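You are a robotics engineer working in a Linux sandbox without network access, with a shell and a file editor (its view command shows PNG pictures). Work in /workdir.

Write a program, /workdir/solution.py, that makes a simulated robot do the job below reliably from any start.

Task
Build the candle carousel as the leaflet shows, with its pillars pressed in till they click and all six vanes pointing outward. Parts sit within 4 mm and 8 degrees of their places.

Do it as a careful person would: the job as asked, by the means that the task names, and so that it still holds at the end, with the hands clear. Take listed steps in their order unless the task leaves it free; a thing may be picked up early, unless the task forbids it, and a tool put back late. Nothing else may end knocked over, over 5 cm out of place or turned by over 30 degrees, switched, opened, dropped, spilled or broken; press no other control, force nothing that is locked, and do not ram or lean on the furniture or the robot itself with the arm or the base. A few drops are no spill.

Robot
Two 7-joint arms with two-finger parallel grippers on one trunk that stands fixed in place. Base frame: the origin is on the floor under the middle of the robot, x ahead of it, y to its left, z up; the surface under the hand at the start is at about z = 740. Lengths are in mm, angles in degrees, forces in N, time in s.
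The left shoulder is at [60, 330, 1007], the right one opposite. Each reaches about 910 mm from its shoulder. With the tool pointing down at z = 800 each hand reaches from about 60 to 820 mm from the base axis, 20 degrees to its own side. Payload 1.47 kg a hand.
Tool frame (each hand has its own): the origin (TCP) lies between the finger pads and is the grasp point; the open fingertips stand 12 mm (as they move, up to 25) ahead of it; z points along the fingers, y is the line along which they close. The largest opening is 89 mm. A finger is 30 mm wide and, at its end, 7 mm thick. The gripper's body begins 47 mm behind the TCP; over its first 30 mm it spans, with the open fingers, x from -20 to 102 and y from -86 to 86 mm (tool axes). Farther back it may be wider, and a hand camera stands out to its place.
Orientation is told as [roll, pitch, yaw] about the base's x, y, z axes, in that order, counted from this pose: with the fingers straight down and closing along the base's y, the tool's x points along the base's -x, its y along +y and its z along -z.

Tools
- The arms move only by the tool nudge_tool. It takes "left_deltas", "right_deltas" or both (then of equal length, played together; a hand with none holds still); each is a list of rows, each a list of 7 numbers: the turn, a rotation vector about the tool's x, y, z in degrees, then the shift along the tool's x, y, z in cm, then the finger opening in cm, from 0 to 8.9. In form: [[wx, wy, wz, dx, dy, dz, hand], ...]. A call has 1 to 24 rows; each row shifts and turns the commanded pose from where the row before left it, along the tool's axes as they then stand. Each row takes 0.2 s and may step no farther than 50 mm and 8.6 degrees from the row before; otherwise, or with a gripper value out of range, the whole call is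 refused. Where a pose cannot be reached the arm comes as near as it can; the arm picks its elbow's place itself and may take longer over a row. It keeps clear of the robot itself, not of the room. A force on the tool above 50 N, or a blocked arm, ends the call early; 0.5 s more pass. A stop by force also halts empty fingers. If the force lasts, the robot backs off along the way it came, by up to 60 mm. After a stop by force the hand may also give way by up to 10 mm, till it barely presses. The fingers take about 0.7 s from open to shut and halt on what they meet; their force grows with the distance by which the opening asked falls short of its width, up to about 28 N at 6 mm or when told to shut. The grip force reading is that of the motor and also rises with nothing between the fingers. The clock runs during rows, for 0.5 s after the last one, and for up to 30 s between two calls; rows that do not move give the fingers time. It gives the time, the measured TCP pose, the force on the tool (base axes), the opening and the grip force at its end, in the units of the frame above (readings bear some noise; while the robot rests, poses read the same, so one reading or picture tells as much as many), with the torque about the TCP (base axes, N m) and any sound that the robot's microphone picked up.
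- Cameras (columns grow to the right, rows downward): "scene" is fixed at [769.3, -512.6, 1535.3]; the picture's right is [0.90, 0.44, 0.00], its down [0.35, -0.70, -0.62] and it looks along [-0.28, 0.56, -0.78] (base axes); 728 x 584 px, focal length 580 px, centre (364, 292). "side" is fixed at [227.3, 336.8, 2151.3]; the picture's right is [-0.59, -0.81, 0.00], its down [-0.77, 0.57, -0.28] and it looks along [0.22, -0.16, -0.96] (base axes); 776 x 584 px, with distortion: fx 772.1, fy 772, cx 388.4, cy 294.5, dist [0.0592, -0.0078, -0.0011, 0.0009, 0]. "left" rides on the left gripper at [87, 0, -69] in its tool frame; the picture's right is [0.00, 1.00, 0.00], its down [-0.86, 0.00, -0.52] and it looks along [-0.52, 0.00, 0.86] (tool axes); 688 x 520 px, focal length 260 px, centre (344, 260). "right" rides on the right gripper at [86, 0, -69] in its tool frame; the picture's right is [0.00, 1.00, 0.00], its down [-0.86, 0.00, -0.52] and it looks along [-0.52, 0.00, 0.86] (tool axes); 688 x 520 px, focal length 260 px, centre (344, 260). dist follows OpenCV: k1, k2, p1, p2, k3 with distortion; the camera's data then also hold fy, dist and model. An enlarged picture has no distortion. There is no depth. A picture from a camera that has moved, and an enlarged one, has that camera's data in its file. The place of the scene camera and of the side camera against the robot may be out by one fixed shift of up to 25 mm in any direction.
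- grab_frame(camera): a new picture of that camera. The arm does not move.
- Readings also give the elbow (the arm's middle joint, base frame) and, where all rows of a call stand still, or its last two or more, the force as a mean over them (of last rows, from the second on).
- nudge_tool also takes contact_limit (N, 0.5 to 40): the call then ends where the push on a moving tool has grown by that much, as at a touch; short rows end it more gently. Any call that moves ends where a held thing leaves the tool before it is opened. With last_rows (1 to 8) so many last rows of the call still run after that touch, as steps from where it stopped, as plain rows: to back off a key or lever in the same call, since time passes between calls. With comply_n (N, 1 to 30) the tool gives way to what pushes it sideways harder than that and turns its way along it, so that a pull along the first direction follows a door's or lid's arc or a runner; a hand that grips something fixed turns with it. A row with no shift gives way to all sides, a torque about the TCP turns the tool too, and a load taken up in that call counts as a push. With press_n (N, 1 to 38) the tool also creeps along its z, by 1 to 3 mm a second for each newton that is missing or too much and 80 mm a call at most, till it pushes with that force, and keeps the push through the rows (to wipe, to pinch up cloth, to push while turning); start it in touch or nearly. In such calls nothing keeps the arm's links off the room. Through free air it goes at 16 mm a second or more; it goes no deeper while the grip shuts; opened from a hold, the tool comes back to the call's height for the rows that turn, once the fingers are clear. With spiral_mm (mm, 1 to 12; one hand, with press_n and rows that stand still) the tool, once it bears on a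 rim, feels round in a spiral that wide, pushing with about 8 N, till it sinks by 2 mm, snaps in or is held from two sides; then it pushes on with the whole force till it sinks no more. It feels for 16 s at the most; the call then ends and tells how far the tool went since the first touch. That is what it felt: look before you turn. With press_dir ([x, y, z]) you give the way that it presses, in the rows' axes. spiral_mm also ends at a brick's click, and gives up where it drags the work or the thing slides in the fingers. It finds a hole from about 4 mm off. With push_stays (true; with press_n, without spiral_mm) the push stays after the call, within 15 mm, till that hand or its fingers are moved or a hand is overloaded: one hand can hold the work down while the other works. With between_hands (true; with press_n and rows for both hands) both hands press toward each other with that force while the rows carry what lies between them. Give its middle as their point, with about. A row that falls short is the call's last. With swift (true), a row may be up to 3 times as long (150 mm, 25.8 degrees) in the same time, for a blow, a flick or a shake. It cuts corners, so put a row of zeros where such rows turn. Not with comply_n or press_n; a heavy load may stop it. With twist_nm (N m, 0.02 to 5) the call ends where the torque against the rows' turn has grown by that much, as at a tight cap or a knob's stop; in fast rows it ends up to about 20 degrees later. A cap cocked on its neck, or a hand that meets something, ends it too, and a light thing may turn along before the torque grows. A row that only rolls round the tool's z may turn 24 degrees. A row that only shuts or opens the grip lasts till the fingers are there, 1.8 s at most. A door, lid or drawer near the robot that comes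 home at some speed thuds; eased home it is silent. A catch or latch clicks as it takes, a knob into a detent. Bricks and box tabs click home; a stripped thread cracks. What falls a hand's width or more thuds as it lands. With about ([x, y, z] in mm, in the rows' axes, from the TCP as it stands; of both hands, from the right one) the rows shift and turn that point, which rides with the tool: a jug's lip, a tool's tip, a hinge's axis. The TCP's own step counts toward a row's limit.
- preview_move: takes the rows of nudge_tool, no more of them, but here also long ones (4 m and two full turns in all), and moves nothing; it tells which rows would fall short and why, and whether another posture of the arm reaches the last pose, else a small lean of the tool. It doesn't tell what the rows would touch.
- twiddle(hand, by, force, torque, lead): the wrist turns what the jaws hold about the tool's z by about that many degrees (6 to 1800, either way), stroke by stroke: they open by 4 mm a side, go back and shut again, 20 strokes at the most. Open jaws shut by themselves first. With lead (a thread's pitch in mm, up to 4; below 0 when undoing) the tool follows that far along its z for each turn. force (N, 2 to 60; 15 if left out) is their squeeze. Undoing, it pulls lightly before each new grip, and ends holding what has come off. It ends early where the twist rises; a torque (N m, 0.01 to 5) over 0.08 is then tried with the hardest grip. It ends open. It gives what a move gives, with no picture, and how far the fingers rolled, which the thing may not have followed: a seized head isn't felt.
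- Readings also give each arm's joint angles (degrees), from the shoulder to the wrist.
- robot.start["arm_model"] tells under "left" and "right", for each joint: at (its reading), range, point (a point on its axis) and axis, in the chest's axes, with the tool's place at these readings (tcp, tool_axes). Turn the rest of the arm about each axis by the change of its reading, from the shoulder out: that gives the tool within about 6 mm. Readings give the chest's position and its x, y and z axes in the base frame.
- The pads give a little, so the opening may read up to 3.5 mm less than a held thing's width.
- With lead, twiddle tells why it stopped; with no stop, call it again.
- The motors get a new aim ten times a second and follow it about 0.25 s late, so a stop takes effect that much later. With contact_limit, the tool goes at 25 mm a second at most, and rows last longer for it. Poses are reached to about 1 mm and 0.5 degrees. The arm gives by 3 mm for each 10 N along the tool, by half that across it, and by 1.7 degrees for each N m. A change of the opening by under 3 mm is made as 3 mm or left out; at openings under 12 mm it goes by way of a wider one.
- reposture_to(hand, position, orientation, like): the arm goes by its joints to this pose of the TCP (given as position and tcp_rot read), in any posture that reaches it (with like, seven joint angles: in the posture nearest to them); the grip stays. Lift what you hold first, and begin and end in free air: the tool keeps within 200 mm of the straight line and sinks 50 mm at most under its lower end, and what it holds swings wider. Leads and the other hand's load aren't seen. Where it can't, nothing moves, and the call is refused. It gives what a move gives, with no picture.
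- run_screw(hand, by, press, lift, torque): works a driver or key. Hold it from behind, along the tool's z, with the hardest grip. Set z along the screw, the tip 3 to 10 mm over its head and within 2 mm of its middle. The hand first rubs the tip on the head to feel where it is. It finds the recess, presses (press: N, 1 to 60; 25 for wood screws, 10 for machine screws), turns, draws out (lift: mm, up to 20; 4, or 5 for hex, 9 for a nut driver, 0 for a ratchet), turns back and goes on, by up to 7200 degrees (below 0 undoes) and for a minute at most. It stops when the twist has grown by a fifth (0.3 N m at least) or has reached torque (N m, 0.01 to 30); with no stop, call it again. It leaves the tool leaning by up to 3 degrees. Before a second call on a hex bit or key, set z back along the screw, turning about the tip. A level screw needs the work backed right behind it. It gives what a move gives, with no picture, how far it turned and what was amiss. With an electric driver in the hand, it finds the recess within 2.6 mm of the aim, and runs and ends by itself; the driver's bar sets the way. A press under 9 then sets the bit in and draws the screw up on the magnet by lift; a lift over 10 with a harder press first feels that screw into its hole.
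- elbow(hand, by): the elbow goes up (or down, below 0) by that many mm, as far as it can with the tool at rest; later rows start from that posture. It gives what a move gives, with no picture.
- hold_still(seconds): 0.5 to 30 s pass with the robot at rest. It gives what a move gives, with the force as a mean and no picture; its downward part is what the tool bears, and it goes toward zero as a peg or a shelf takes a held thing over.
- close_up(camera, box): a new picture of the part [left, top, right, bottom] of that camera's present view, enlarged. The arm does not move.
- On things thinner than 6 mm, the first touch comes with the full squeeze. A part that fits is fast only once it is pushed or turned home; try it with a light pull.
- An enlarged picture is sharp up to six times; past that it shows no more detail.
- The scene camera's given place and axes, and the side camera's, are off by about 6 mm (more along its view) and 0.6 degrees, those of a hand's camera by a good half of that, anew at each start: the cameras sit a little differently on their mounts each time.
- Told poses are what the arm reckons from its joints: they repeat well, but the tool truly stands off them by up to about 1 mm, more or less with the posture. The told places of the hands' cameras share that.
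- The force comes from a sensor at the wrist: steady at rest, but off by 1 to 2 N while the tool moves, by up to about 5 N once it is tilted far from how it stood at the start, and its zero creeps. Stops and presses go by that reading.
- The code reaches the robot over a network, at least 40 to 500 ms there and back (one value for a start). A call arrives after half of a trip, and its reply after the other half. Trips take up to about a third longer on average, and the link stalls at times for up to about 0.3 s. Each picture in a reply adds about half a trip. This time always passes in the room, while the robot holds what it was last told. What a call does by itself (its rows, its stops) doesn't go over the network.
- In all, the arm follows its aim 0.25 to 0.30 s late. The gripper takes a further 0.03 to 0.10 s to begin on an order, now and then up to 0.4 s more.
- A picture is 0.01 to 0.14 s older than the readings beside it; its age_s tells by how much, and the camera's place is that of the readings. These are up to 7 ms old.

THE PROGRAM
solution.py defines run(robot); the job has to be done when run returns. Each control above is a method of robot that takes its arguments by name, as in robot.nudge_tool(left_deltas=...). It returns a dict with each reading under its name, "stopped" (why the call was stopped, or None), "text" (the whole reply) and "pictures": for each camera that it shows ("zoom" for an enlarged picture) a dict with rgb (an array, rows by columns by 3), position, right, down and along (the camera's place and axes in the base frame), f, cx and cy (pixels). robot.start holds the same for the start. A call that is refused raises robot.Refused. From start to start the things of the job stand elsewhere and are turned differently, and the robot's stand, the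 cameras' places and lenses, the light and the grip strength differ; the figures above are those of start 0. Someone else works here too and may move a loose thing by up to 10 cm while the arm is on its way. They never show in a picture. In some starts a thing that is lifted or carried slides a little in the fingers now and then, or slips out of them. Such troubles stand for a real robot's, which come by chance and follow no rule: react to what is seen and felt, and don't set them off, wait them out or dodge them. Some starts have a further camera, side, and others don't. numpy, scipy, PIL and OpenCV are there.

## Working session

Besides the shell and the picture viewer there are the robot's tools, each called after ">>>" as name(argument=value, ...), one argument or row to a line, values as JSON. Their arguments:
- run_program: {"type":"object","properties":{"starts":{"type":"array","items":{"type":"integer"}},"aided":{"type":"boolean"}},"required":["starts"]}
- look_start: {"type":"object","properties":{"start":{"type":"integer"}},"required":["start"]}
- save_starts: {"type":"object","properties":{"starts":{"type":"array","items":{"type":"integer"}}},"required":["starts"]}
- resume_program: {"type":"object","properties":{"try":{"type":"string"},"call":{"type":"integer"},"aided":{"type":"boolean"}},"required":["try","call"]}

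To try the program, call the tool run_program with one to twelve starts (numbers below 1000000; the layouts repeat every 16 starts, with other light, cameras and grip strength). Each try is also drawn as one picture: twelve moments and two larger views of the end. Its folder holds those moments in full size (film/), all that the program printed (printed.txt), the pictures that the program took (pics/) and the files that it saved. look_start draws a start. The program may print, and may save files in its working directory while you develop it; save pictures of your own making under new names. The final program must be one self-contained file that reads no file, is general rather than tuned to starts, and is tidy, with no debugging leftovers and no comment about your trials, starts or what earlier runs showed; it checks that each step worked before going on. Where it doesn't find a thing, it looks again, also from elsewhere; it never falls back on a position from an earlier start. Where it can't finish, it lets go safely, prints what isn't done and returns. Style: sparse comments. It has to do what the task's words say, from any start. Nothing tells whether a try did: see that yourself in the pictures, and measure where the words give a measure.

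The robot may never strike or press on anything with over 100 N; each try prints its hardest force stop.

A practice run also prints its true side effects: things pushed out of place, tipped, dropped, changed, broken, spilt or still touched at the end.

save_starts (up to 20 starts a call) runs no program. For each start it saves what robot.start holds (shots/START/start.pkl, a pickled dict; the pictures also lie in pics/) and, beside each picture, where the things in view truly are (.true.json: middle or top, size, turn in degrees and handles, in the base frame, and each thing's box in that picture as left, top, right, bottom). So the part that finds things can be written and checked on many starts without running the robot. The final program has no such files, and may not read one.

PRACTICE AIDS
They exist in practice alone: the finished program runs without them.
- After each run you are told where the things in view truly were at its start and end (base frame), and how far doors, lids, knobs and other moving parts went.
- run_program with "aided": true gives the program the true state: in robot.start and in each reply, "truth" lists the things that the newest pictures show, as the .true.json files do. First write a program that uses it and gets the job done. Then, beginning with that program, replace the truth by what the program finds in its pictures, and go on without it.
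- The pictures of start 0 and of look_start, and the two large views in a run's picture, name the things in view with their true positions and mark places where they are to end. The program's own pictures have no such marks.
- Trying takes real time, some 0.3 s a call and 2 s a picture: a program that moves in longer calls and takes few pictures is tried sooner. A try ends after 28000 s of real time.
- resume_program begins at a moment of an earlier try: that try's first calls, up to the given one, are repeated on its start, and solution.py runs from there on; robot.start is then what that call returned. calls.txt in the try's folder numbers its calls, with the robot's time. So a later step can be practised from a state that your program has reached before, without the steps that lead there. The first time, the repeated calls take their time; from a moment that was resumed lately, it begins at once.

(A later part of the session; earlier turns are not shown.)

```bash
cd /workdir && cat src/90_job.py
```

```text
# ---------------------------------------------------------------- putting a part in

class Aim:
    """Guesses of how far a held part truly is from where it seems to be, weeded out by where it lands."""
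    COUNT = 3000

    def __init__(self, sight, rng):
        self.rng, self.weights = rng, np.ones(self.COUNT)
        self.errors = rng.normal(size=(self.COUNT, 3)) * 0.8 + rng.normal(size=(self.COUNT, 1)) * sight
        self.errors *= rng.choice((1, 1, 2.2), (self.COUNT, 1))

    def missed(self, offset, sunk):
        off = norm((self.errors + offset)[:, :2], axis=1)
        expected = self.errors[:, 2] + 1.2 * np.maximum(2.8 - off, 0)
        self.weights *= (0.05 + ramp(off, 0.7, 1.6)) * (0.02 + np.exp(-0.5 * ((sunk - expected) / 0.7) ** 2))
        self.errors += self.rng.normal(size=self.errors.shape) * 0.15

    def best(self):
        offsets = grid(*[np.arange(-5, 5.1, 0.5)] * 2, [0])
        return max(offsets, key=lambda offset: np.exp(-0.5 * np.sum((offset + self.errors)[:, :2] ** 2, 1)) @ self.weights)


class Insertion:
    """Puts the part that a hand holds into a seat, by sight and then by feel."""

    def __init__(self, arm, eyes, parent, seat):
        self.arm, self.eyes, self.parent, self.seat = arm, eyes, parent, seat
        self.part, self.shape, self.depth = arm.held, arm.held.shape, STEP_OF[arm.held.shape].depth
        self.sight = unit(apply(self.tool_at(0), EYE) - (parent.pose @ seat)[:3, 3])

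    def tool_at(self, height, offset=np.zeros(3)):
        at = self.parent.pose @ self.seat @ pose(p=height * Z)
        if self.shape is HUB or self.shape is PLATE and height > self.depth / 2:
            spindle = apply(self.arm.world.all(TURNTABLE)[0].pose, TURNTABLE.top)
            offset = offset + (spindle - at[:3, 3]) * (1, 1, 0)
        return shifted(at @ inv(self.arm.hold), offset)

    def height(self):
        return (inv(self.parent.pose @ self.seat) @ self.part.pose)[2, 3]

    def rise_to(self, height):
        self.arm.glide(shifted(self.arm.tool, (height - self.height()) * Z), step=4)

    def look(self, from_the_side=False):
        arm, eyes = self.arm, self.eyes
        pictures = [eyes.snap(arm, self.part, *(arm.world.family(self.parent) if self.parent.shape is BASE else [self.parent]))]
        seat = self.parent.pose @ self.seat
        eyes.expect_carousel(arm, pictures)
        if max(apart(seat, self.parent.pose @ self.seat)) > 10:
            raise Setback("the seat of the %s has moved" % self.shape.name)
        as_expected = eyes.follow_held(arm, pictures, most=2.5)
        side = eyes.side_view(arm, pictures) if from_the_side or not as_expected else []
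        if not (eyes.follow_held(arm, pictures + side) if side else as_expected):
            raise Setback("the %s was not made out in the hand" % self.shape.name)

    def approach(self):
        """Comes in high, as the part may have slid down in the fingers; a wide part stops where it hides nothing."""
        arm, peek = self.arm, {PLATE: 65, HUB: 45}.get(self.shape, 0)
        hovers = np.array([self.tool_at(self.depth + 14 + 24 * share, -unit(self.sight * (1, 1, 0)) * peek * share) for share in (1, 0.6, 0.3, 0)])
        gaps = arm.margins(hovers)
        fine = np.isfinite(arm.kin.best(hovers, 15)[0]) & (gaps >= min(gaps[-1] - 1, 6))
        arm.travel(hovers[fine.argmax() if fine.any() else -1])
        end_on = between(self.sight, Z) < 24 and not peek
        self.look(end_on)
        arm.glide(self.tool_at(self.depth + 14), step=5, contact_limit=5.0)
        if not peek and not end_on:
            self.look()

    def peck(self, attempts, slack):
        """Lowers the part gently, a little aside each time that it lands on the rim; says whether it went in."""
        arm, aim, offset = self.arm, Aim(self.sight, self.arm.rng), np.zeros(3)
        above, rim = self.depth, 12.0 if self.shape is PLATE else self.depth
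        for _ in range(attempts):
            arm.glide(self.tool_at(above + 4, offset), step=4, contact_limit=5.0)
            arm.settle()
            way = [self.tool_at(h, offset) for h in (above + 2.5, above - 4, min(above - 4, rim + 3), -5)]
            arm.glide(*way, step=(1.5, 1, 2.5, 1), contact_limit=3.0)
            above = rim if self.height() < rim + 8 else self.depth
            landed = self.part.pose[:3, 3] - (self.tool_at(self.depth) @ arm.hold)[:3, 3], above - self.height()
            debug("down", _, True, self.height(), arm.force, offset, landed[0])
            if slack / 2 < self.height() < above - 1:
                arm.glide(shifted(arm.tool, -(self.height() + 5) * Z), step=0.7, contact_limit=9.0)
                debug("on", self.height(), arm.force)
            if self.height() < slack:
                return True
            aim.missed(*landed)
            offset = aim.best()
            self.rise_to(max(above, self.height()) + 4)
        self.rise_to(self.depth + 14)
        return False

    def run(self):
        slack = STEP_OF[self.shape].slack
        self.approach()
        if not self.peck(3, slack):
            self.look(from_the_side=True)
            if not self.peck(5, slack + 1.2):
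                raise Setback("the %s did not go in" % self.shape.name)


# ---------------------------------------------------------------- the job

class Job:
    def __init__(self, robot):
        self.world = World()
        self.arms = [Arm(robot, side, self.world) for side in ("left", "right")]
        self.arms[0].other, self.arms[1].other = self.arms[::-1]
        self.eyes = Eyes(self.arms, self.world)
        self.reviews, self.last_seen, self.setbacks = dict(REVIEWS), None, 0
        # The last two come of reckoning with pictures or choices that turn out to be empty.
        self.mishaps = Setback, robot.Refused, ValueError, IndexError

    def free_seats(self, step):
        taken = [t.seat[:3, 3] for t in self.world.all(step.shape) if t.parent]
        return [seat for seat in step.seats if all(norm(seat[:3, 3] - at) > 15 for at in taken)]

    def loose(self, shape):
        return [t for t in self.world.all(shape) if not t.parent]

    def plan(self, step):
        """The most awkward part goes first, while there is most room; easy parts take the awkward seats."""
        parent, seats, parts = self.world.all(step.parent)[0], self.free_seats(step), self.loose(step.shape)
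        picks = {part: [Costs(arm, part) for arm in self.arms] for part in parts}
        places = [[Costs(arm, parts[0], parent.pose @ seat, step.depth + 14) for arm in self.arms] for seat in seats]
        strains = [min(20, *(costs.values.min() for costs in pair)) for pair in places]
        routes = {}
        for part in parts:
            best = NO_ROUTE
            for seat, pair, strain in zip(seats, places, strains):
                for pick, place in zip(picks[part], pair):
                    route = direct(pick, place, min(best.cost + 0.5 * strain, 25))
                    best = cheapest([best, route._replace(cost=route.cost - 0.5 * strain, seat=seat)])
            routes[part] = best
        for part in sorted(parts, key=lambda t: -routes[t].cost):
            if any(routes[t].cost < routes[part].cost and norm(t.middle - part.middle) < 55 for t in parts):
                continue
            for i in np.argsort(strains)[:3]:
                for pick, place in zip(picks[part], places[i][::-1]) if routes[part].cost > 13 else ():
                    routes[part] = cheapest([routes[part], handover(pick.usable(30), place, self.world)._replace(seat=seats[i])])
                if routes[part].cost < 20:
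                    break
            # Failing all else, the part is picked up anyhow and set down where there is room.
            routes[part] = cheapest([routes[part]] + [Route(25 + grasp.cost, grasp) for pick in picks[part] if routes[part].cost > 25 for grasp in pick.usable(10)])
            if routes[part].first:
                return part, routes[part]
        raise Missing(parts[self.setbacks % len(parts)], "no way to grasp a %s as it seems to lie" % step.shape.name)

    def close_on(self, arm, part, grasp):
        """Comes to the part along the fingers and shuts them on it."""
        goal = part.pose @ grasp.tool
        reply = arm.glide(backed(goal, 28), backed(goal, 7), goal, step=(5, 4, 1.2), contact_limit=4.0)
        short = norm(arm.tool[:3, 3] - goal[:3, 3])
        debug("close", bool(reply["stopped"]), short)
        if short > (2.5 if reply["stopped"] else 4):
            arm.glide(backed(arm.tool, HOVER - min(short, 30)), step=10)
            raise Setback("the fingers did not get round the %s" % part.shape.name)
        if reply["stopped"]:
            arm.glide(backed(arm.tool, 1.5))
        opening = arm.opening
        arm.fingers(0)
        debug("width", arm.width, arm.force)
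        if not -1.5 < arm.width - grasp.width < 3.5:
            arm.fingers(opening)
            arm.glide(backed(arm.tool, HOVER), step=10)
            raise Setback("the fingers did not shut well on the %s" % part.shape.name)
        off = inv(goal) @ arm.tool
        arm.hold = inv(grasp.tool @ pose(turn(Y, rotvec(off[:3, :3])[1]), off[:3, 3] * (1, 0, 1)))
        arm.held, arm.grasp, part.hand = part, grasp, arm

    def let_go(self, arm, back=HOVER):
        part, arm.held = arm.held, None
        if part.hand is arm:
            part.hand = None
        arm.fingers(opening_for(arm.grasp.width, True))
        arm.glide(backed(arm.tool, 16), backed(arm.tool, back), step=(4, 20))

    def pick(self, part, grasp):
        arm, world = grasp.arm, self.world
        arm.other.park()
        arm.opening = float(opening_for(grasp.width))
        arm.travel(backed(part.pose @ grasp.tool, HOVER))
        picture = self.eyes.snap(arm, part, border=30)
        before = part.pose #D
        quality = refit([part], [picture], world, (2, 2, 0.5), (1.2, 1.2, 3))
        debug("pick", part.shape.name, quality, part.pose[:3, 3] - before[:3, 3], rotvec(part.pose[:3, :3] @ before[:3, :3].T))
        if quality < 0.5:
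            raise Missing(part, "the %s is no longer where it was" % part.shape.name)
        for board in world.all(BOARD):
            fit([board], [picture], world, (1, 1, 0.1), (0.01, 0.01, 0.2), 2.0, pose(p=part.middle))
        if world.gaps(backed(part.pose @ grasp.tool, APPROACH), arm.opening, world.standing(part)).min() < -1:
            raise Setback("there is less room at the %s than it seemed" % part.shape.name)
        self.close_on(arm, part, grasp)
        arm.glide(shifted(arm.tool, 18 * Z), shifted(arm.tool, max(32, STEP_OF[part.shape].depth + 6) * Z), step=(4, 10))

    def pass_on(self, route):
        giver, taker = route.first.arm, route.second.arm
        part = giver.held
        giver.travel(route.meeting @ inv(giver.hold))
        own = self.eyes.snap(giver, part, border=25)
        taker.opening = float(opening_for(route.second.width))
        taker.travel(backed(part.pose @ route.second.tool, 110))
        if not self.eyes.follow_held(giver, [own], most=3.0):
            self.eyes.follow_held(giver, [own, self.eyes.snap(taker, part, border=30)])
        giver.settle()
        taker.glide(backed(part.pose @ route.second.tool, HOVER), step=15)
        try:
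            before = part.pose #D
            quality = refit([part], [self.eyes.snap(taker, part)], self.world, 1.5, 2.5)
            debug("take", quality, part.pose[:3, 3] - before[:3, 3], rotvec(part.pose[:3, :3] @ before[:3, :3].T))
            if quality < 0.45:
                raise Setback("the %s was not made out in the other hand" % part.shape.name)
            self.close_on(taker, part, route.second)
        except Setback:
            taker.glide(backed(taker.tool, 70), step=15)
            raise
        self.let_go(giver, 110)
        taker.settle()

    def set_down(self, arm):
        pose_there = resting_place(arm)
        debug("set down", pose_there[:3, 3])
        arm.other.park()
        arm.travel(shifted(pose_there @ inv(arm.hold), 35 * Z))
        self.lower(arm, 35.0)

    def lower(self, arm, height):
        """Lets the held part down till it touches, and lets go."""
        arm.glide(shifted(arm.tool, (8 - height) * Z), shifted(arm.tool, (-5 - height) * Z), step=(3, 1), contact_limit=3.0)
        self.let_go(arm)

    def deliver(self, step, planned):
        """Seats the part that a hand holds, by way of the other hand if that is better."""
        parent, seats = self.world.all(step.parent)[0], self.free_seats(step)
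        for passes in range(3):
            arm = next(arm for arm in self.arms if arm.held)
            own = NO_ROUTE if planned is None else seating(arm, parent, [planned])
            if own.cost > 9:
                own = cheapest([seating(arm, parent, seats)])
            debug("seating", arm.side, own.cost)
            if own.cost > 9 and passes < 2:
                held = [Grasp(arm, inv(arm.hold), arm.grasp.width, 0.0)]
                other = NO_ROUTE
                for seat in sorted(seats, key=lambda seat: seat is not planned)[:3]:
                    if other.cost > 14:
                        place = Costs(arm.other, arm.held, parent.pose @ seat, step.depth + 14)
                        other = cheapest([other, handover(held, place, self.world)._replace(seat=seat)])
                debug("handover", other.cost)
                if other.cost < own.cost:
                    self.pass_on(other)
                    planned = other.seat
                    continue
            if own.seat is None:
                self.set_down(arm)
                raise Setback("the %s has to be grasped in another way" % step.shape.name)
            return self.insert(arm, parent, own.seat)

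    def insert(self, arm, parent, seat):
        part, clicks = arm.held, arm.clicks
        arm.other.park()
        Insertion(arm, self.eyes, parent, seat).run()
        part.parent, part.seat, part.clicked = parent, seat, arm.clicks > clicks
        self.let_go(arm)
        self.world.arrange(parent)
        self.eyes.confirm([part], [self.eyes.snap(arm, part, parent)])

    def press(self, pillar):
        """Presses on the top of a pillar with shut fingers till it clicks."""
        top = apply(pillar.pose, PILLAR.top)
        arm, tool = pressing(self.arms, pillar, top)
        arm.other.park()
        arm.opening = 0.0
        arm.travel(shifted(tool, 25 * Z))
        self.eyes.expect_carousel(arm, [self.eyes.snap(arm, *self.world.family(self.eyes.base))])
        tool, clicks = shifted(tool, apply(pillar.pose, PILLAR.top) - top), arm.clicks
        touched = arm.glide(shifted(tool, 9 * Z), shifted(tool, -7 * Z), step=(4, 1), contact_limit=3.0)["stopped"]
        debug("touch", bool(touched), arm.tool[2, 3] - tool[2, 3])
        for push in (22.0, 38.0):
            if touched and arm.clicks == clicks:
                arm.nudge(arm.rows(np.array([arm.tool] * 9)), press_n=push, press_dir=(-arm.tool[2, :3]).tolist())
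                debug("press", push, arm.clicks - clicks, arm.tool[2, 3] - tool[2, 3], arm.force)
        bottomed = touched and arm.force[2] > 33 and arm.tool[2, 3] < tool[2, 3] + 2
        arm.glide(shifted(arm.tool, 35 * Z), step=8)
        # One that stands at its full depth under the hardest push twice over has clicked already.
        pillar.clicked = arm.clicks > clicks or bottomed and self.setbacks > 0
        if not pillar.clicked:
            self.eyes.confirm([pillar], [self.eyes.snap(arm, pillar, self.eyes.base)])
            raise Setback("a pillar did not click")

    def unclicked(self, step):
        return [t for t in self.world.all(PILLAR) if step.shape is PILLAR and t.parent and not t.clicked]

    def pending(self):
        return [step for step in STEPS if self.free_seats(step) or self.unclicked(step) or step.shape in self.reviews]

    def advance(self, step):
        """Does the next thing that the step still needs."""
        world, eyes, holder = self.world, self.eyes, next((arm for arm in self.arms if arm.held), None)
        if not eyes.ready:
            eyes.survey(25.0 * (self.setbacks % 3))
        elif holder and self.setbacks % 4 == 3:
            self.set_down(holder)
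            raise Setback("the %s is to be grasped afresh" % step.shape.name)
        elif holder:
            self.deliver(step, None)
        elif self.free_seats(step):
            if self.last_seen is not None:
                near, self.last_seen = self.last_seen, None
                eyes.hunt(step.shape, near)
            if self.setbacks == 5:
                eyes.survey(25.0)
            if not self.loose(step.shape):
                eyes.hunt(step.shape)
            if not self.loose(step.shape):
                raise Setback("a %s was not found" % step.shape.name)
            part, route = self.plan(step)
            debug("PLAN", step.shape.name, route.first.arm.side, route.cost, route.first.width, coordinates(part.pose @ route.first.tool).round(), bool(route.second))
            self.pick(part, route.first)
            self.deliver(step, route.seat)
        elif self.unclicked(step):
            self.press(self.unclicked(step)[0])
        else:
            eyes.confirm(world.all(*self.reviews[step.shape]), eyes.views(eyes.base.middle + 70 * Z, 330, 130, 3))
            del self.reviews[step.shape]

    def note(self, trouble):
        """Forgets what a setback has shown to be wrong, and steers later tries away from where it came about."""
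        print("Setback:", trouble)
        self.setbacks += 1
        for arm in self.arms:
            arm.troubles.append(arm.tool)
        if isinstance(trouble, Missing):
            self.last_seen = trouble.part.middle
            self.world.things = [t for t in self.world.things if t not in self.world.family(trouble.part)]

    def build(self):
        for _ in range(70):
            if not self.pending() or self.setbacks > 9:
                break
            try:
                self.advance(self.pending()[0])
            except self.mishaps as trouble:
                self.note(trouble)
            else:
                self.setbacks = 0
                for arm in self.arms:
                    arm.troubles = []

    def finish(self):
        """Sets down what is still held, takes the hands clear and says how the job stands."""
        for arm in sorted(self.arms, key=lambda arm: not arm.held):
            for attempt in range(4):
                try:
                    if arm.held and attempt < 2:
                        self.set_down(arm)
                    elif arm.held:
                        self.lower(arm, apply(arm.held.pose, arm.held.shape.corners)[:, 2].min() - self.world.table)
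                    arm.park()
                except self.mishaps as trouble:
                    print("Setback:", trouble)
        for step in self.pending():
            print("Not done: %s (%d not in place, %d not clicked)" % (step.shape.name, len(self.free_seats(step)), len(self.unclicked(step))))
        if not self.pending():
            print("The carousel is built.")


def run(robot):
    job = Job(robot)
    try:
        job.build()
    finally:
        job.finish()
```

```bash
cd /workdir && cat src/10_geom.py src/20_parts.py src/40_world.py src/85_steps.py
```

```text
"""Builds the candle carousel in the leaflet's order with two arms and their hand cameras.

Lengths are in mm and angles in degrees. A pose is a 4 x 4 matrix in the robot's base frame.
"""
from collections import namedtuple
from functools import cache, lru_cache

import cv2
import numpy as np
from scipy.optimize import least_squares
from scipy.spatial import ConvexHull
from scipy.spatial.transform import Rotation

X, Y, Z = np.eye(3)
DOWN = np.diag([-1.0, 1.0, -1.0])
norm = np.linalg.norm


class Setback(Exception):
    """A step did not work; the caller may look again and retry."""


class Missing(Setback):
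    """A part is not where it was thought to be."""

    def __init__(self, part, why):
        super().__init__(why)
        self.part = part


# ---------------------------------------------------------------- geometry

def unit(v):
    v = np.asarray(v, float)
    return v / np.maximum(norm(v, axis=-1, keepdims=True), 1e-12)


def turn(axis, degrees):
    x, y, z = axis
    k = np.array([[0, -z, y], [z, 0, -x], [-y, x, 0.0]])
    a = np.radians(degrees)[..., None, None]
    return np.eye(3) + np.sin(a) * k + (1 - np.cos(a)) * (k @ k)


def spin(rotvec):
    return Rotation.from_rotvec(rotvec, degrees=True).as_matrix()


def rotvec(r):
    return Rotation.from_matrix(r).as_rotvec(degrees=True)


def pose(r=np.eye(3), p=(0, 0, 0)):
    r, p = np.asarray(r, float), np.asarray(p, float)
    t = np.zeros(np.broadcast_shapes(r.shape[:-2], p.shape[:-1]) + (4, 4))
    t[..., :3, :3], t[..., :3, 3], t[..., 3, 3] = r, p, 1
    return t


def upright(p, yaw=0.0):
    return pose(turn(Z, yaw), p)


def inv(t):
    r = np.swapaxes(t[..., :3, :3], -1, -2)
    return pose(r, -(r @ t[..., :3, 3:])[..., 0])


def apply(t, points):
    points = np.asarray(points, float)
    if points.ndim == 1:
        return t[..., :3, :3] @ points + t[..., :3, 3]
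    return points @ np.swapaxes(t[..., :3, :3], -1, -2) + t[..., None, :3, 3]


def shifted(t, by):
    return pose(p=by) @ t


def backed(t, by):
    return t @ pose(p=-np.multiply.outer(by, Z))


def polar(radius, degrees, z=0.0):
    a = np.radians(degrees)
    return np.stack(np.broadcast_arrays(radius * np.cos(a), radius * np.sin(a), z), -1)


def heading(v):
    return np.degrees(np.arctan2(v[..., 1], v[..., 0]))


def between(a, b):
    return np.degrees(np.arccos(np.clip(np.sum(unit(a) * unit(b), -1), -1, 1)))


def angle_about(axis, a, b):
    return np.degrees(np.arctan2(np.sum(np.cross(a, b) * axis, -1),
                                 np.sum(a * b, -1) - np.sum(a * axis, -1) * np.sum(b * axis, -1)))


def swing(a, b):
    """The least rotation that takes direction a to direction b."""
    return spin(unit(np.cross(a, b) + 1e-9 * X) * between(a, b))


def wrapped(degrees, period=360.0):
    return (degrees + period / 2) % period - period / 2


def grid(*axes):
    return np.stack(np.meshgrid(*axes, indexing="ij"), -1).reshape(-1, len(axes)).astype(float)


def resampled(items, count):
    return items[np.linspace(0, len(items) - 1, count).astype(int)]


def thinned(items, most):
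    return resampled(items, min(most, len(items)))


def coordinates(t):
    """A tool pose as position, lean from straight down (two numbers) and turn about its own axis."""
    lean = swing(-Z, t[:3, 2])
    return np.r_[t[:3, 3], rotvec(lean)[:2], heading((lean.T @ t[:3, :3] @ DOWN)[:, 0])]


def tool_pose(c):
    c = np.asarray(c, float)
    return pose(spin(c[..., 3:] * (1, 1, 0)) @ turn(Z, c[..., 5]) @ DOWN, c[..., :3])


def through(points, steps):
    """Tool poses along straight lines through the given coordinates, with a length of step for each line."""
    way = [points[0][None]]
    for a, b, step in zip(points, points[1:], np.broadcast_to(steps, len(points) - 1)):
        d = b - a
        n = int(np.ceil(max(norm(d[:3]) / step, (norm(d[3:5]) + abs(d[5])) / np.clip(step / 3, 3, 8))))
        way.append(np.linspace(a, b, n + 1)[1:])
    return tool_pose(np.concatenate(way if sum(map(len, way)) > 1 else way * 2))


def apart(a, b):
    """The distance and the angle between two poses."""
    cosine = (np.sum(a[..., :3, :3] * b[..., :3, :3], (-1, -2)) - 1) / 2
    return norm(a[..., :3, 3] - b[..., :3, 3], axis=-1), np.degrees(np.arccos(cosine.clip(-1, 1)))
# ---------------------------------------------------------------- the parts, as unions of convex pieces

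RED, GREEN, BROWN, WOOD, PALE, WHITE, PAPER, TABLE, ANY = range(9)
TABLE_Z, BOARD_TOP, BASE_TOP, PILLAR_RING, CUP_RING = 740.0, 18.0, 20.0, 66.0, 88.0


class Piece:
    def __init__(self, vertices, colour=ANY):
        self.vertices, self.colour = np.asarray(vertices, float), colour
        self.hull = ConvexHull(self.vertices)
        self.planes = np.unique(self.hull.equations.round(4), axis=0)
        self.low, self.high = self.vertices.min(0), self.vertices.max(0)

    def outside(self, points):
        return (points @ self.planes[:, :3].T + self.planes[:, 3]).max(-1)

    def hides(self, eye, points):
        at_eye = self.planes[:, :3] @ eye + self.planes[:, 3]
        rate = (points - eye) @ self.planes[:, :3].T
        t = -at_eye / np.where(np.abs(rate) < 1e-9, 1e-9, rate)
        return np.where(rate < 0, t, 0).max(1) < np.where(rate >= 0, t, 1).min(1).clip(max=1)

    def edges(self, spacing):
        """Rows of point, tangent and the normals of the two faces that meet there."""
        rows, normals = [], self.hull.equations[:, :3]
        for i, (face, others) in enumerate(zip(self.hull.simplices, self.hull.neighbors)):
            for k, j in enumerate(others):
                if i < j and normals[i] @ normals[j] < 0.9999:
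                    a, b = self.vertices[np.delete(face, k)]
                    n = int(np.ceil(norm(b - a) / spacing))
                    rows += [[a + (b - a) * (s + 0.5) / n, unit(b - a), normals[i], normals[j]] for s in range(n)]
        return np.array(rows)

    def skin(self, spacing, rng):
        """Rows of point and normal, spread over the surface."""
        corners = self.vertices[self.hull.simplices]
        area = norm(np.cross(corners[:, 1] - corners[:, 0], corners[:, 2] - corners[:, 0]), axis=1) / 2
        faces = rng.choice(len(area), int(area.sum() / spacing ** 2) + 8, p=area / area.sum())
        points = np.einsum("nk,nkj->nj", rng.dirichlet(np.ones(3), len(faces)), corners[faces])
        return np.stack([points, self.hull.equations[faces, :3]], 1)


def lathe(profile, colour=ANY, at=(0, 0, 0), sides=32):
    return Piece(np.concatenate([polar(r, np.arange(sides) * 360 / sides, z) for r, z in profile]) + at, colour)


def block(xs, ys, zs, colour=ANY):
    return Piece(grid(xs, ys, zs), colour)


def hole(centre, radius, square_at=None):
    """Edge rows for the dark mouth of a hole in a face that looks up."""
    if square_at is None:
        a = np.arange(0, 360, 20.0)
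        points = polar(radius, a)
    else:
        a = np.repeat(np.arange(4) * 90.0, 4) + square_at
        points = polar(radius, a) + polar(radius, a + 90) * np.tile([-0.66, -0.22, 0.22, 0.66], 4)[:, None]
    up = np.tile(Z, (len(a), 1))
    return np.stack([points + centre, polar(1, a + 90), up, up], 1)


class Shape:
    """A part. Its z axis points up when it is in place; `order` is its symmetry about z (0: round).

    The first piece is the one to search for. `seats` are poses over a surface that it has besides lying on it.
    """

    def __init__(self, name, pieces, holes=(), order=0, spacing=1.5, seats=(), lies=20.0):
        self.name, self.pieces, self.order = name, pieces, order
        rng = np.random.default_rng(0)
        edges, skin, colours = [], [], []
        for piece in pieces:
            rest = [other for other in pieces if other is not piece]
            e, s = piece.edges(spacing), piece.skin(spacing, rng)
            for other in rest:
                e = e[other.outside(e[:, 0]) > (0.05 if other.colour == piece.colour else -0.05) - (e[:, 1, 2] ** 2 > 0.5) * 0.04]
                s = s[other.outside(s[:, 0]) > 0.05]
            edges.append(e)
            skin.append(s)
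            colours += [piece.colour] * len(s)
        self.edges = np.concatenate(edges + list(holes))
        self.mouth = np.arange(len(self.edges)) >= sum(map(len, edges))
        self.edge_colours = np.repeat([piece.colour for piece in pieces] + [ANY], [*map(len, edges), self.mouth.sum()])
        self.crease = self.mouth | (np.sum(self.edges[:, 2] * self.edges[:, 3], 1) < 0.8)
        mixed = rng.permutation(len(colours))
        mixed = mixed[np.array(colours)[mixed] != ANY]
        self.skin, self.colours = np.concatenate(skin)[mixed], np.array(colours)[mixed]
        self.area, self.holes = len(mixed) * spacing ** 2, np.array([rows[:, 0].mean(0) for rows in holes]).reshape(-1, 3)
        self.key = skin[0][:, 0].mean(0)
        self.corners = np.concatenate([piece.vertices for piece in pieces])
        self.middle = (self.corners.min(0) + self.corners.max(0)) / 2
        self.radius = norm(self.corners - self.middle, axis=1).max()
        self.foot, self.top = self.corners[:, 2].min() * Z, self.corners[:, 2].max() * Z
        points = np.concatenate([self.corners, self.edges[~self.mouth, 0]])
        self.cloud = points[np.unique(points // 1.5, axis=0, return_index=True)[1]]
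        _, first, self.cell = np.unique(self.cloud // 7, axis=0, return_index=True, return_inverse=True)
        self.sparse = self.cloud[first]
        self.lying = [rest for rest in self.stable_poses(np.concatenate(skin)[:, 0].mean(0))
                      if apply(rest, self.middle)[2] < lies and self.may_lie(rest)]
        self.turned_over = pose(turn(X, 180.0), 2 * self.key * (0, 1, 1))
        propped = [shifted(rest, 13 * Z) for rest in self.lying if order == 0 and abs(rest[2, 2]) < 0.5]
        self.rests = np.array([*seats, *self.lying, *propped])

    def may_lie(self, at):
        """Discs are not looked for upside down, as their outline alone would always fit."""
        return self.order < 2 or at[2, 2] > -0.65

    def distance(self, points, far):
        """From points to the surface, up to `far` and never overrated."""
        best = np.full(points.shape[:-1], far, float)
        for piece in self.pieces:
            rough = norm(np.maximum(np.maximum(piece.low - points, points - piece.high), 0), axis=-1)
            close = rough < best
            exact = piece.outside(points[close])
            best[close] = np.minimum(best[close], np.where(exact > 0, np.maximum(exact, rough[close]), exact))
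        return best

    def stable_poses(self, centre):
        hull, found = ConvexHull(self.corners), {}
        for face, plane in zip(hull.simplices, hull.equations):
            shares = np.linalg.solve((self.corners[face] - centre).T + 1e-9 * np.eye(3), plane[:3])
            if shares.min() > -0.12 * shares.sum():
                name = tuple(np.round(plane[:3] * 4)) if self.order == 1 else round(between(plane[:3], Z) / 8)
                found[name] = pose(swing(plane[:3], -Z), -plane[3] * Z)
        return list(found.values())


def blade():
    half = [(5.0, 5.0), (61.5, 19.6), (64.2, 19.8), (66.5, 18.7), (67.9, 16.6), (70.4, 6.0), (70.9, 0.0)]
    flat = [(x, side * y, z) for x, y in half for side in (-1, 1) for z in (-1, 1)]
    return Piece(apply(BLADE, flat), PALE)


BLADE = pose(turn(X, 30.0), (0, 0, 11.5))
PILLAR_ANGLES, CUP_ANGLES = 45.0 + 90 * np.arange(4), 90.0 * np.arange(4)
TOADSTOOL_ANGLES, VANE_ANGLES = 120.0 * np.arange(3), 60.0 * np.arange(6)
SEATED = [np.eye(4)]

BASE = Shape("base", [lathe([(107, -BASE_TOP), (108, 1 - BASE_TOP), (108, -0.8), (107.2, 0)], WOOD, sides=48)]
             + [lathe(profile, ANY, at, 24) for at in polar(CUP_RING, CUP_ANGLES) for profile in ([(16, 0), (16, 2)], [(10.5, 2), (10.5, 16)])],
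             [hole(at, 3.95) for at in polar(PILLAR_RING, PILLAR_ANGLES, -1)] + [hole(-Z, 3.0)], 4, 3.0, [pose(p=BASE_TOP * Z)], 0)
TURNTABLE = Shape("turntable", [lathe([(43, 0), (43, 11.5), (42.5, 12)], GREEN), lathe([(7, 12), (7, 61), (4, 66)], WOOD),
                                lathe([(2.5, 66), (2.5, 144.3), (1.8, 145)], sides=16), lathe([(1.8, -16), (2.5, -15.3), (2.5, 0)], sides=16)],
                  [hole(at, 3.9) for at in polar(29, TOADSTOOL_ANGLES, 11)], 3, seats=SEATED, lies=78)
TOADSTOOL = Shape("toadstool", [lathe([(12, 23.8), (12, 28.3), (9.8, 33.3), (5, 38.2)], RED), lathe([(7.5, 0), (5.6, 23.8)], WHITE),
                                lathe([(2.8, -8.7), (3.5, -8), (3.5, 0)], WOOD, sides=16)], spacing=1.0, seats=SEATED, lies=30)
PILLAR = Shape("pillar", [lathe([(5.5, 18), (7.2, 42), (5.3, 87)], BROWN), lathe([(8, 0), (8, 14), (5.5, 18)], BROWN),
                          lathe([(5.3, 87), (8, 92), (8, 105)], BROWN), lathe([(3.6, 105), (3.6, 115.5), (2.2, 117)], WOOD, sides=16),
                          lathe([(2.8, -12), (3.6, -11), (3.6, 0)], WOOD, sides=16)], seats=SEATED)
PLATE = Shape("top plate", [Piece([turn(Z, a) @ (64, y, z) for a in CUP_ANGLES for y in (-46, 46) for z in (0, 8)], PALE),
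                            lathe([(12, 8), (12, 22)], BROWN)],
              [hole(at, 4.3) for at in polar(PILLAR_RING, PILLAR_ANGLES, 8)] + [hole(22 * Z, 3.5)], 4, 2.0, [pose(p=8 * Z)])
CANDLE = Shape("candle", [lathe([(6.2, 0), (6.9, 1), (6.9, 66), (2, 74)], RED), lathe([(0.55, 74), (0.55, 79)], sides=8)],
               seats=[pose(p=-16 * Z)], lies=45)
HUB = Shape("hub", [lathe([(41, 0), (41, 11.5), (40.5, 12)], RED), lathe([(9, 12), (9, 29), (6, 33)], RED)],
            [hole(polar(30, a, 11), 3.8, a) for a in VANE_ANGLES], 6)
VANE = Shape("vane", [blade(), block((-5.9, 5.9), (-5.9, 5.9), (0, 19.9), PALE), block((-3.5, 3.5), (-3.5, 3.5), (-10.7, 0), PALE)],
             order=1, spacing=1.0, seats=SEATED + [pose(turn(X, flip), 1.5 * Z) @ inv(BLADE) for flip in (0, 180)])
BOARD = Shape("board", [block((-140, 140), (-135, 135), (0, BOARD_TOP), WOOD)], (), 2, 4.0, SEATED, 0)
LEAFLET = Shape("leaflet", [Piece(grid((0, 304), (-215, 215), (-3, 0)) @ turn(Y, -60.0).T, PAPER)], (), 1, 6.0, SEATED, 0)
CLUTTER = Shape("things on a board", [block((-150, 150), (-150, 150), (0, 160), WOOD)], (), 2, 20.0, SEATED, 0)


# ---------------------------------------------------------------- what stands where

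def paint(image, points, value):
    cv2.fillConvexPoly(image, cv2.convexHull(np.rint(points).clip(-20000, 20000).astype(np.int32)), value)


class Thing:
    def __init__(self, shape, at):
        self.shape, self.pose = shape, at
        self.parent, self.seat, self.hand, self.quality, self.clicked = None, None, None, 0.0, False

    @property
    def middle(self):
        return apply(self.pose, self.shape.middle)


def hulls(things):
    return [apply(thing.pose, piece.vertices) for thing in things for piece in thing.shape.pieces]


class World:
    """The table, the wall along its left edge and the things that have been found."""
    FAR = 25.0

    def __init__(self):
        self.things, self.table = [], TABLE_Z
        self.low, self.high = np.array([200.0, -750.0]), np.array([1200.0, 600.0])

    def all(self, *shapes):
        return [t for t in self.things if t.shape in shapes]

    def standing(self, *without):
        return [t for t in self.things if not t.hand and t not in without]

    def family(self, root):
        """A thing and all that is seated on it."""
        return [root] + [member for child in self.things if child.parent is root for member in self.family(child)]

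    def arrange(self, root):
        for thing in self.family(root)[1:]:
            thing.pose = thing.parent.pose @ thing.seat

    def relief(self):
        """A function that gives the height of the table, board, base or plate under points."""
        corner, heights = np.array([0, -1000]), np.full((2000, 1400), self.table, np.float32)
        for slab in self.all(BOARD, BASE) + [plate for plate in self.all(PLATE) if not plate.hand]:
            points = apply(slab.pose, slab.shape.pieces[0].vertices)
            paint(heights, points[:, :2] - corner, float(points[:, 2].max()))
        return lambda points: heights[tuple(np.moveaxis(np.rint(points[..., :2] - corner).clip(0, (1399, 1999)).astype(int), -1, 0)[::-1])]

    def from_wall(self, points):
        return self.high[1] + 10 - points[..., 1]

    def distance(self, points, things, far=FAR):
        flat = points.reshape(-1, 3)
        best = np.minimum(np.minimum(flat[:, 2] - self.table, self.from_wall(flat)), far)
        for thing in things:
            near = np.flatnonzero(np.sum((flat - thing.middle) ** 2, 1) < (thing.shape.radius + far) ** 2)
            if len(near):
                best[near] = thing.shape.distance(apply(inv(thing.pose), flat[near]), best[near])
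        return best.reshape(points.shape[:-1])

    def gaps(self, tools, opening, things, far=FAR):
        """The least gap between the gripper and anything else, for each tool pose."""
        boxes, back = gripper_boxes(opening), inv(tools)
        gap = self.distance(apply(tools, gripper_points(opening)), things, far).min(1)
        for thing in things:
            shape, local = thing.shape, back @ thing.pose
            near = np.flatnonzero(box_distance(boxes, apply(local, shape.middle)) - shape.radius < gap)
            if len(near):
                rough = box_distance(boxes, apply(local[near], shape.sparse))
                gap[near] = np.minimum(gap[near], rough.min(1))
                i, j = np.nonzero((rough < np.minimum(gap[near], 8)[:, None] + 8)[:, shape.cell])
                points = np.einsum("nij,nj->ni", local[near[i], :3, :3], shape.cloud[j]) + local[near[i], :3, 3]
                np.minimum.at(gap, near[i], box_distance(boxes, points))
        return gap


# ---------------------------------------------------------------- the leaflet's steps

# A shape, the shape that it sits on, its seats there, how far it goes down from the first touch, and how high it may
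# stop and still count as in. A rotor tips under a peg that lands beside the hole, which leaves less slack.
Step = namedtuple("Step", "shape parent seats depth slack", defaults=[3.0])
STEPS = [
    Step(TURNTABLE, BASE, [pose(p=2 * Z)], 14.0),
    Step(TOADSTOOL, TURNTABLE, pose(p=polar(29, TOADSTOOL_ANGLES, 12)), 8.7, 1.0),
    Step(PILLAR, BASE, pose(p=polar(PILLAR_RING, PILLAR_ANGLES)), 12.0),
    Step(PLATE, BASE, [pose(p=105 * Z)], 42.0),
    Step(CANDLE, BASE, pose(p=polar(CUP_RING, CUP_ANGLES)), 16.0),
    Step(HUB, BASE, [pose(p=135 * Z)], 12.0),
    Step(VANE, HUB, upright(polar(30, VANE_ANGLES, 12), VANE_ANGLES), 10.7, 0.5),
]
STEP_OF = {step.shape: step for step in STEPS}
# After these steps, all parts of these shapes are looked over once more.
REVIEWS = {PILLAR: (TOADSTOOL, PILLAR), VANE: (CANDLE, VANE)}
```

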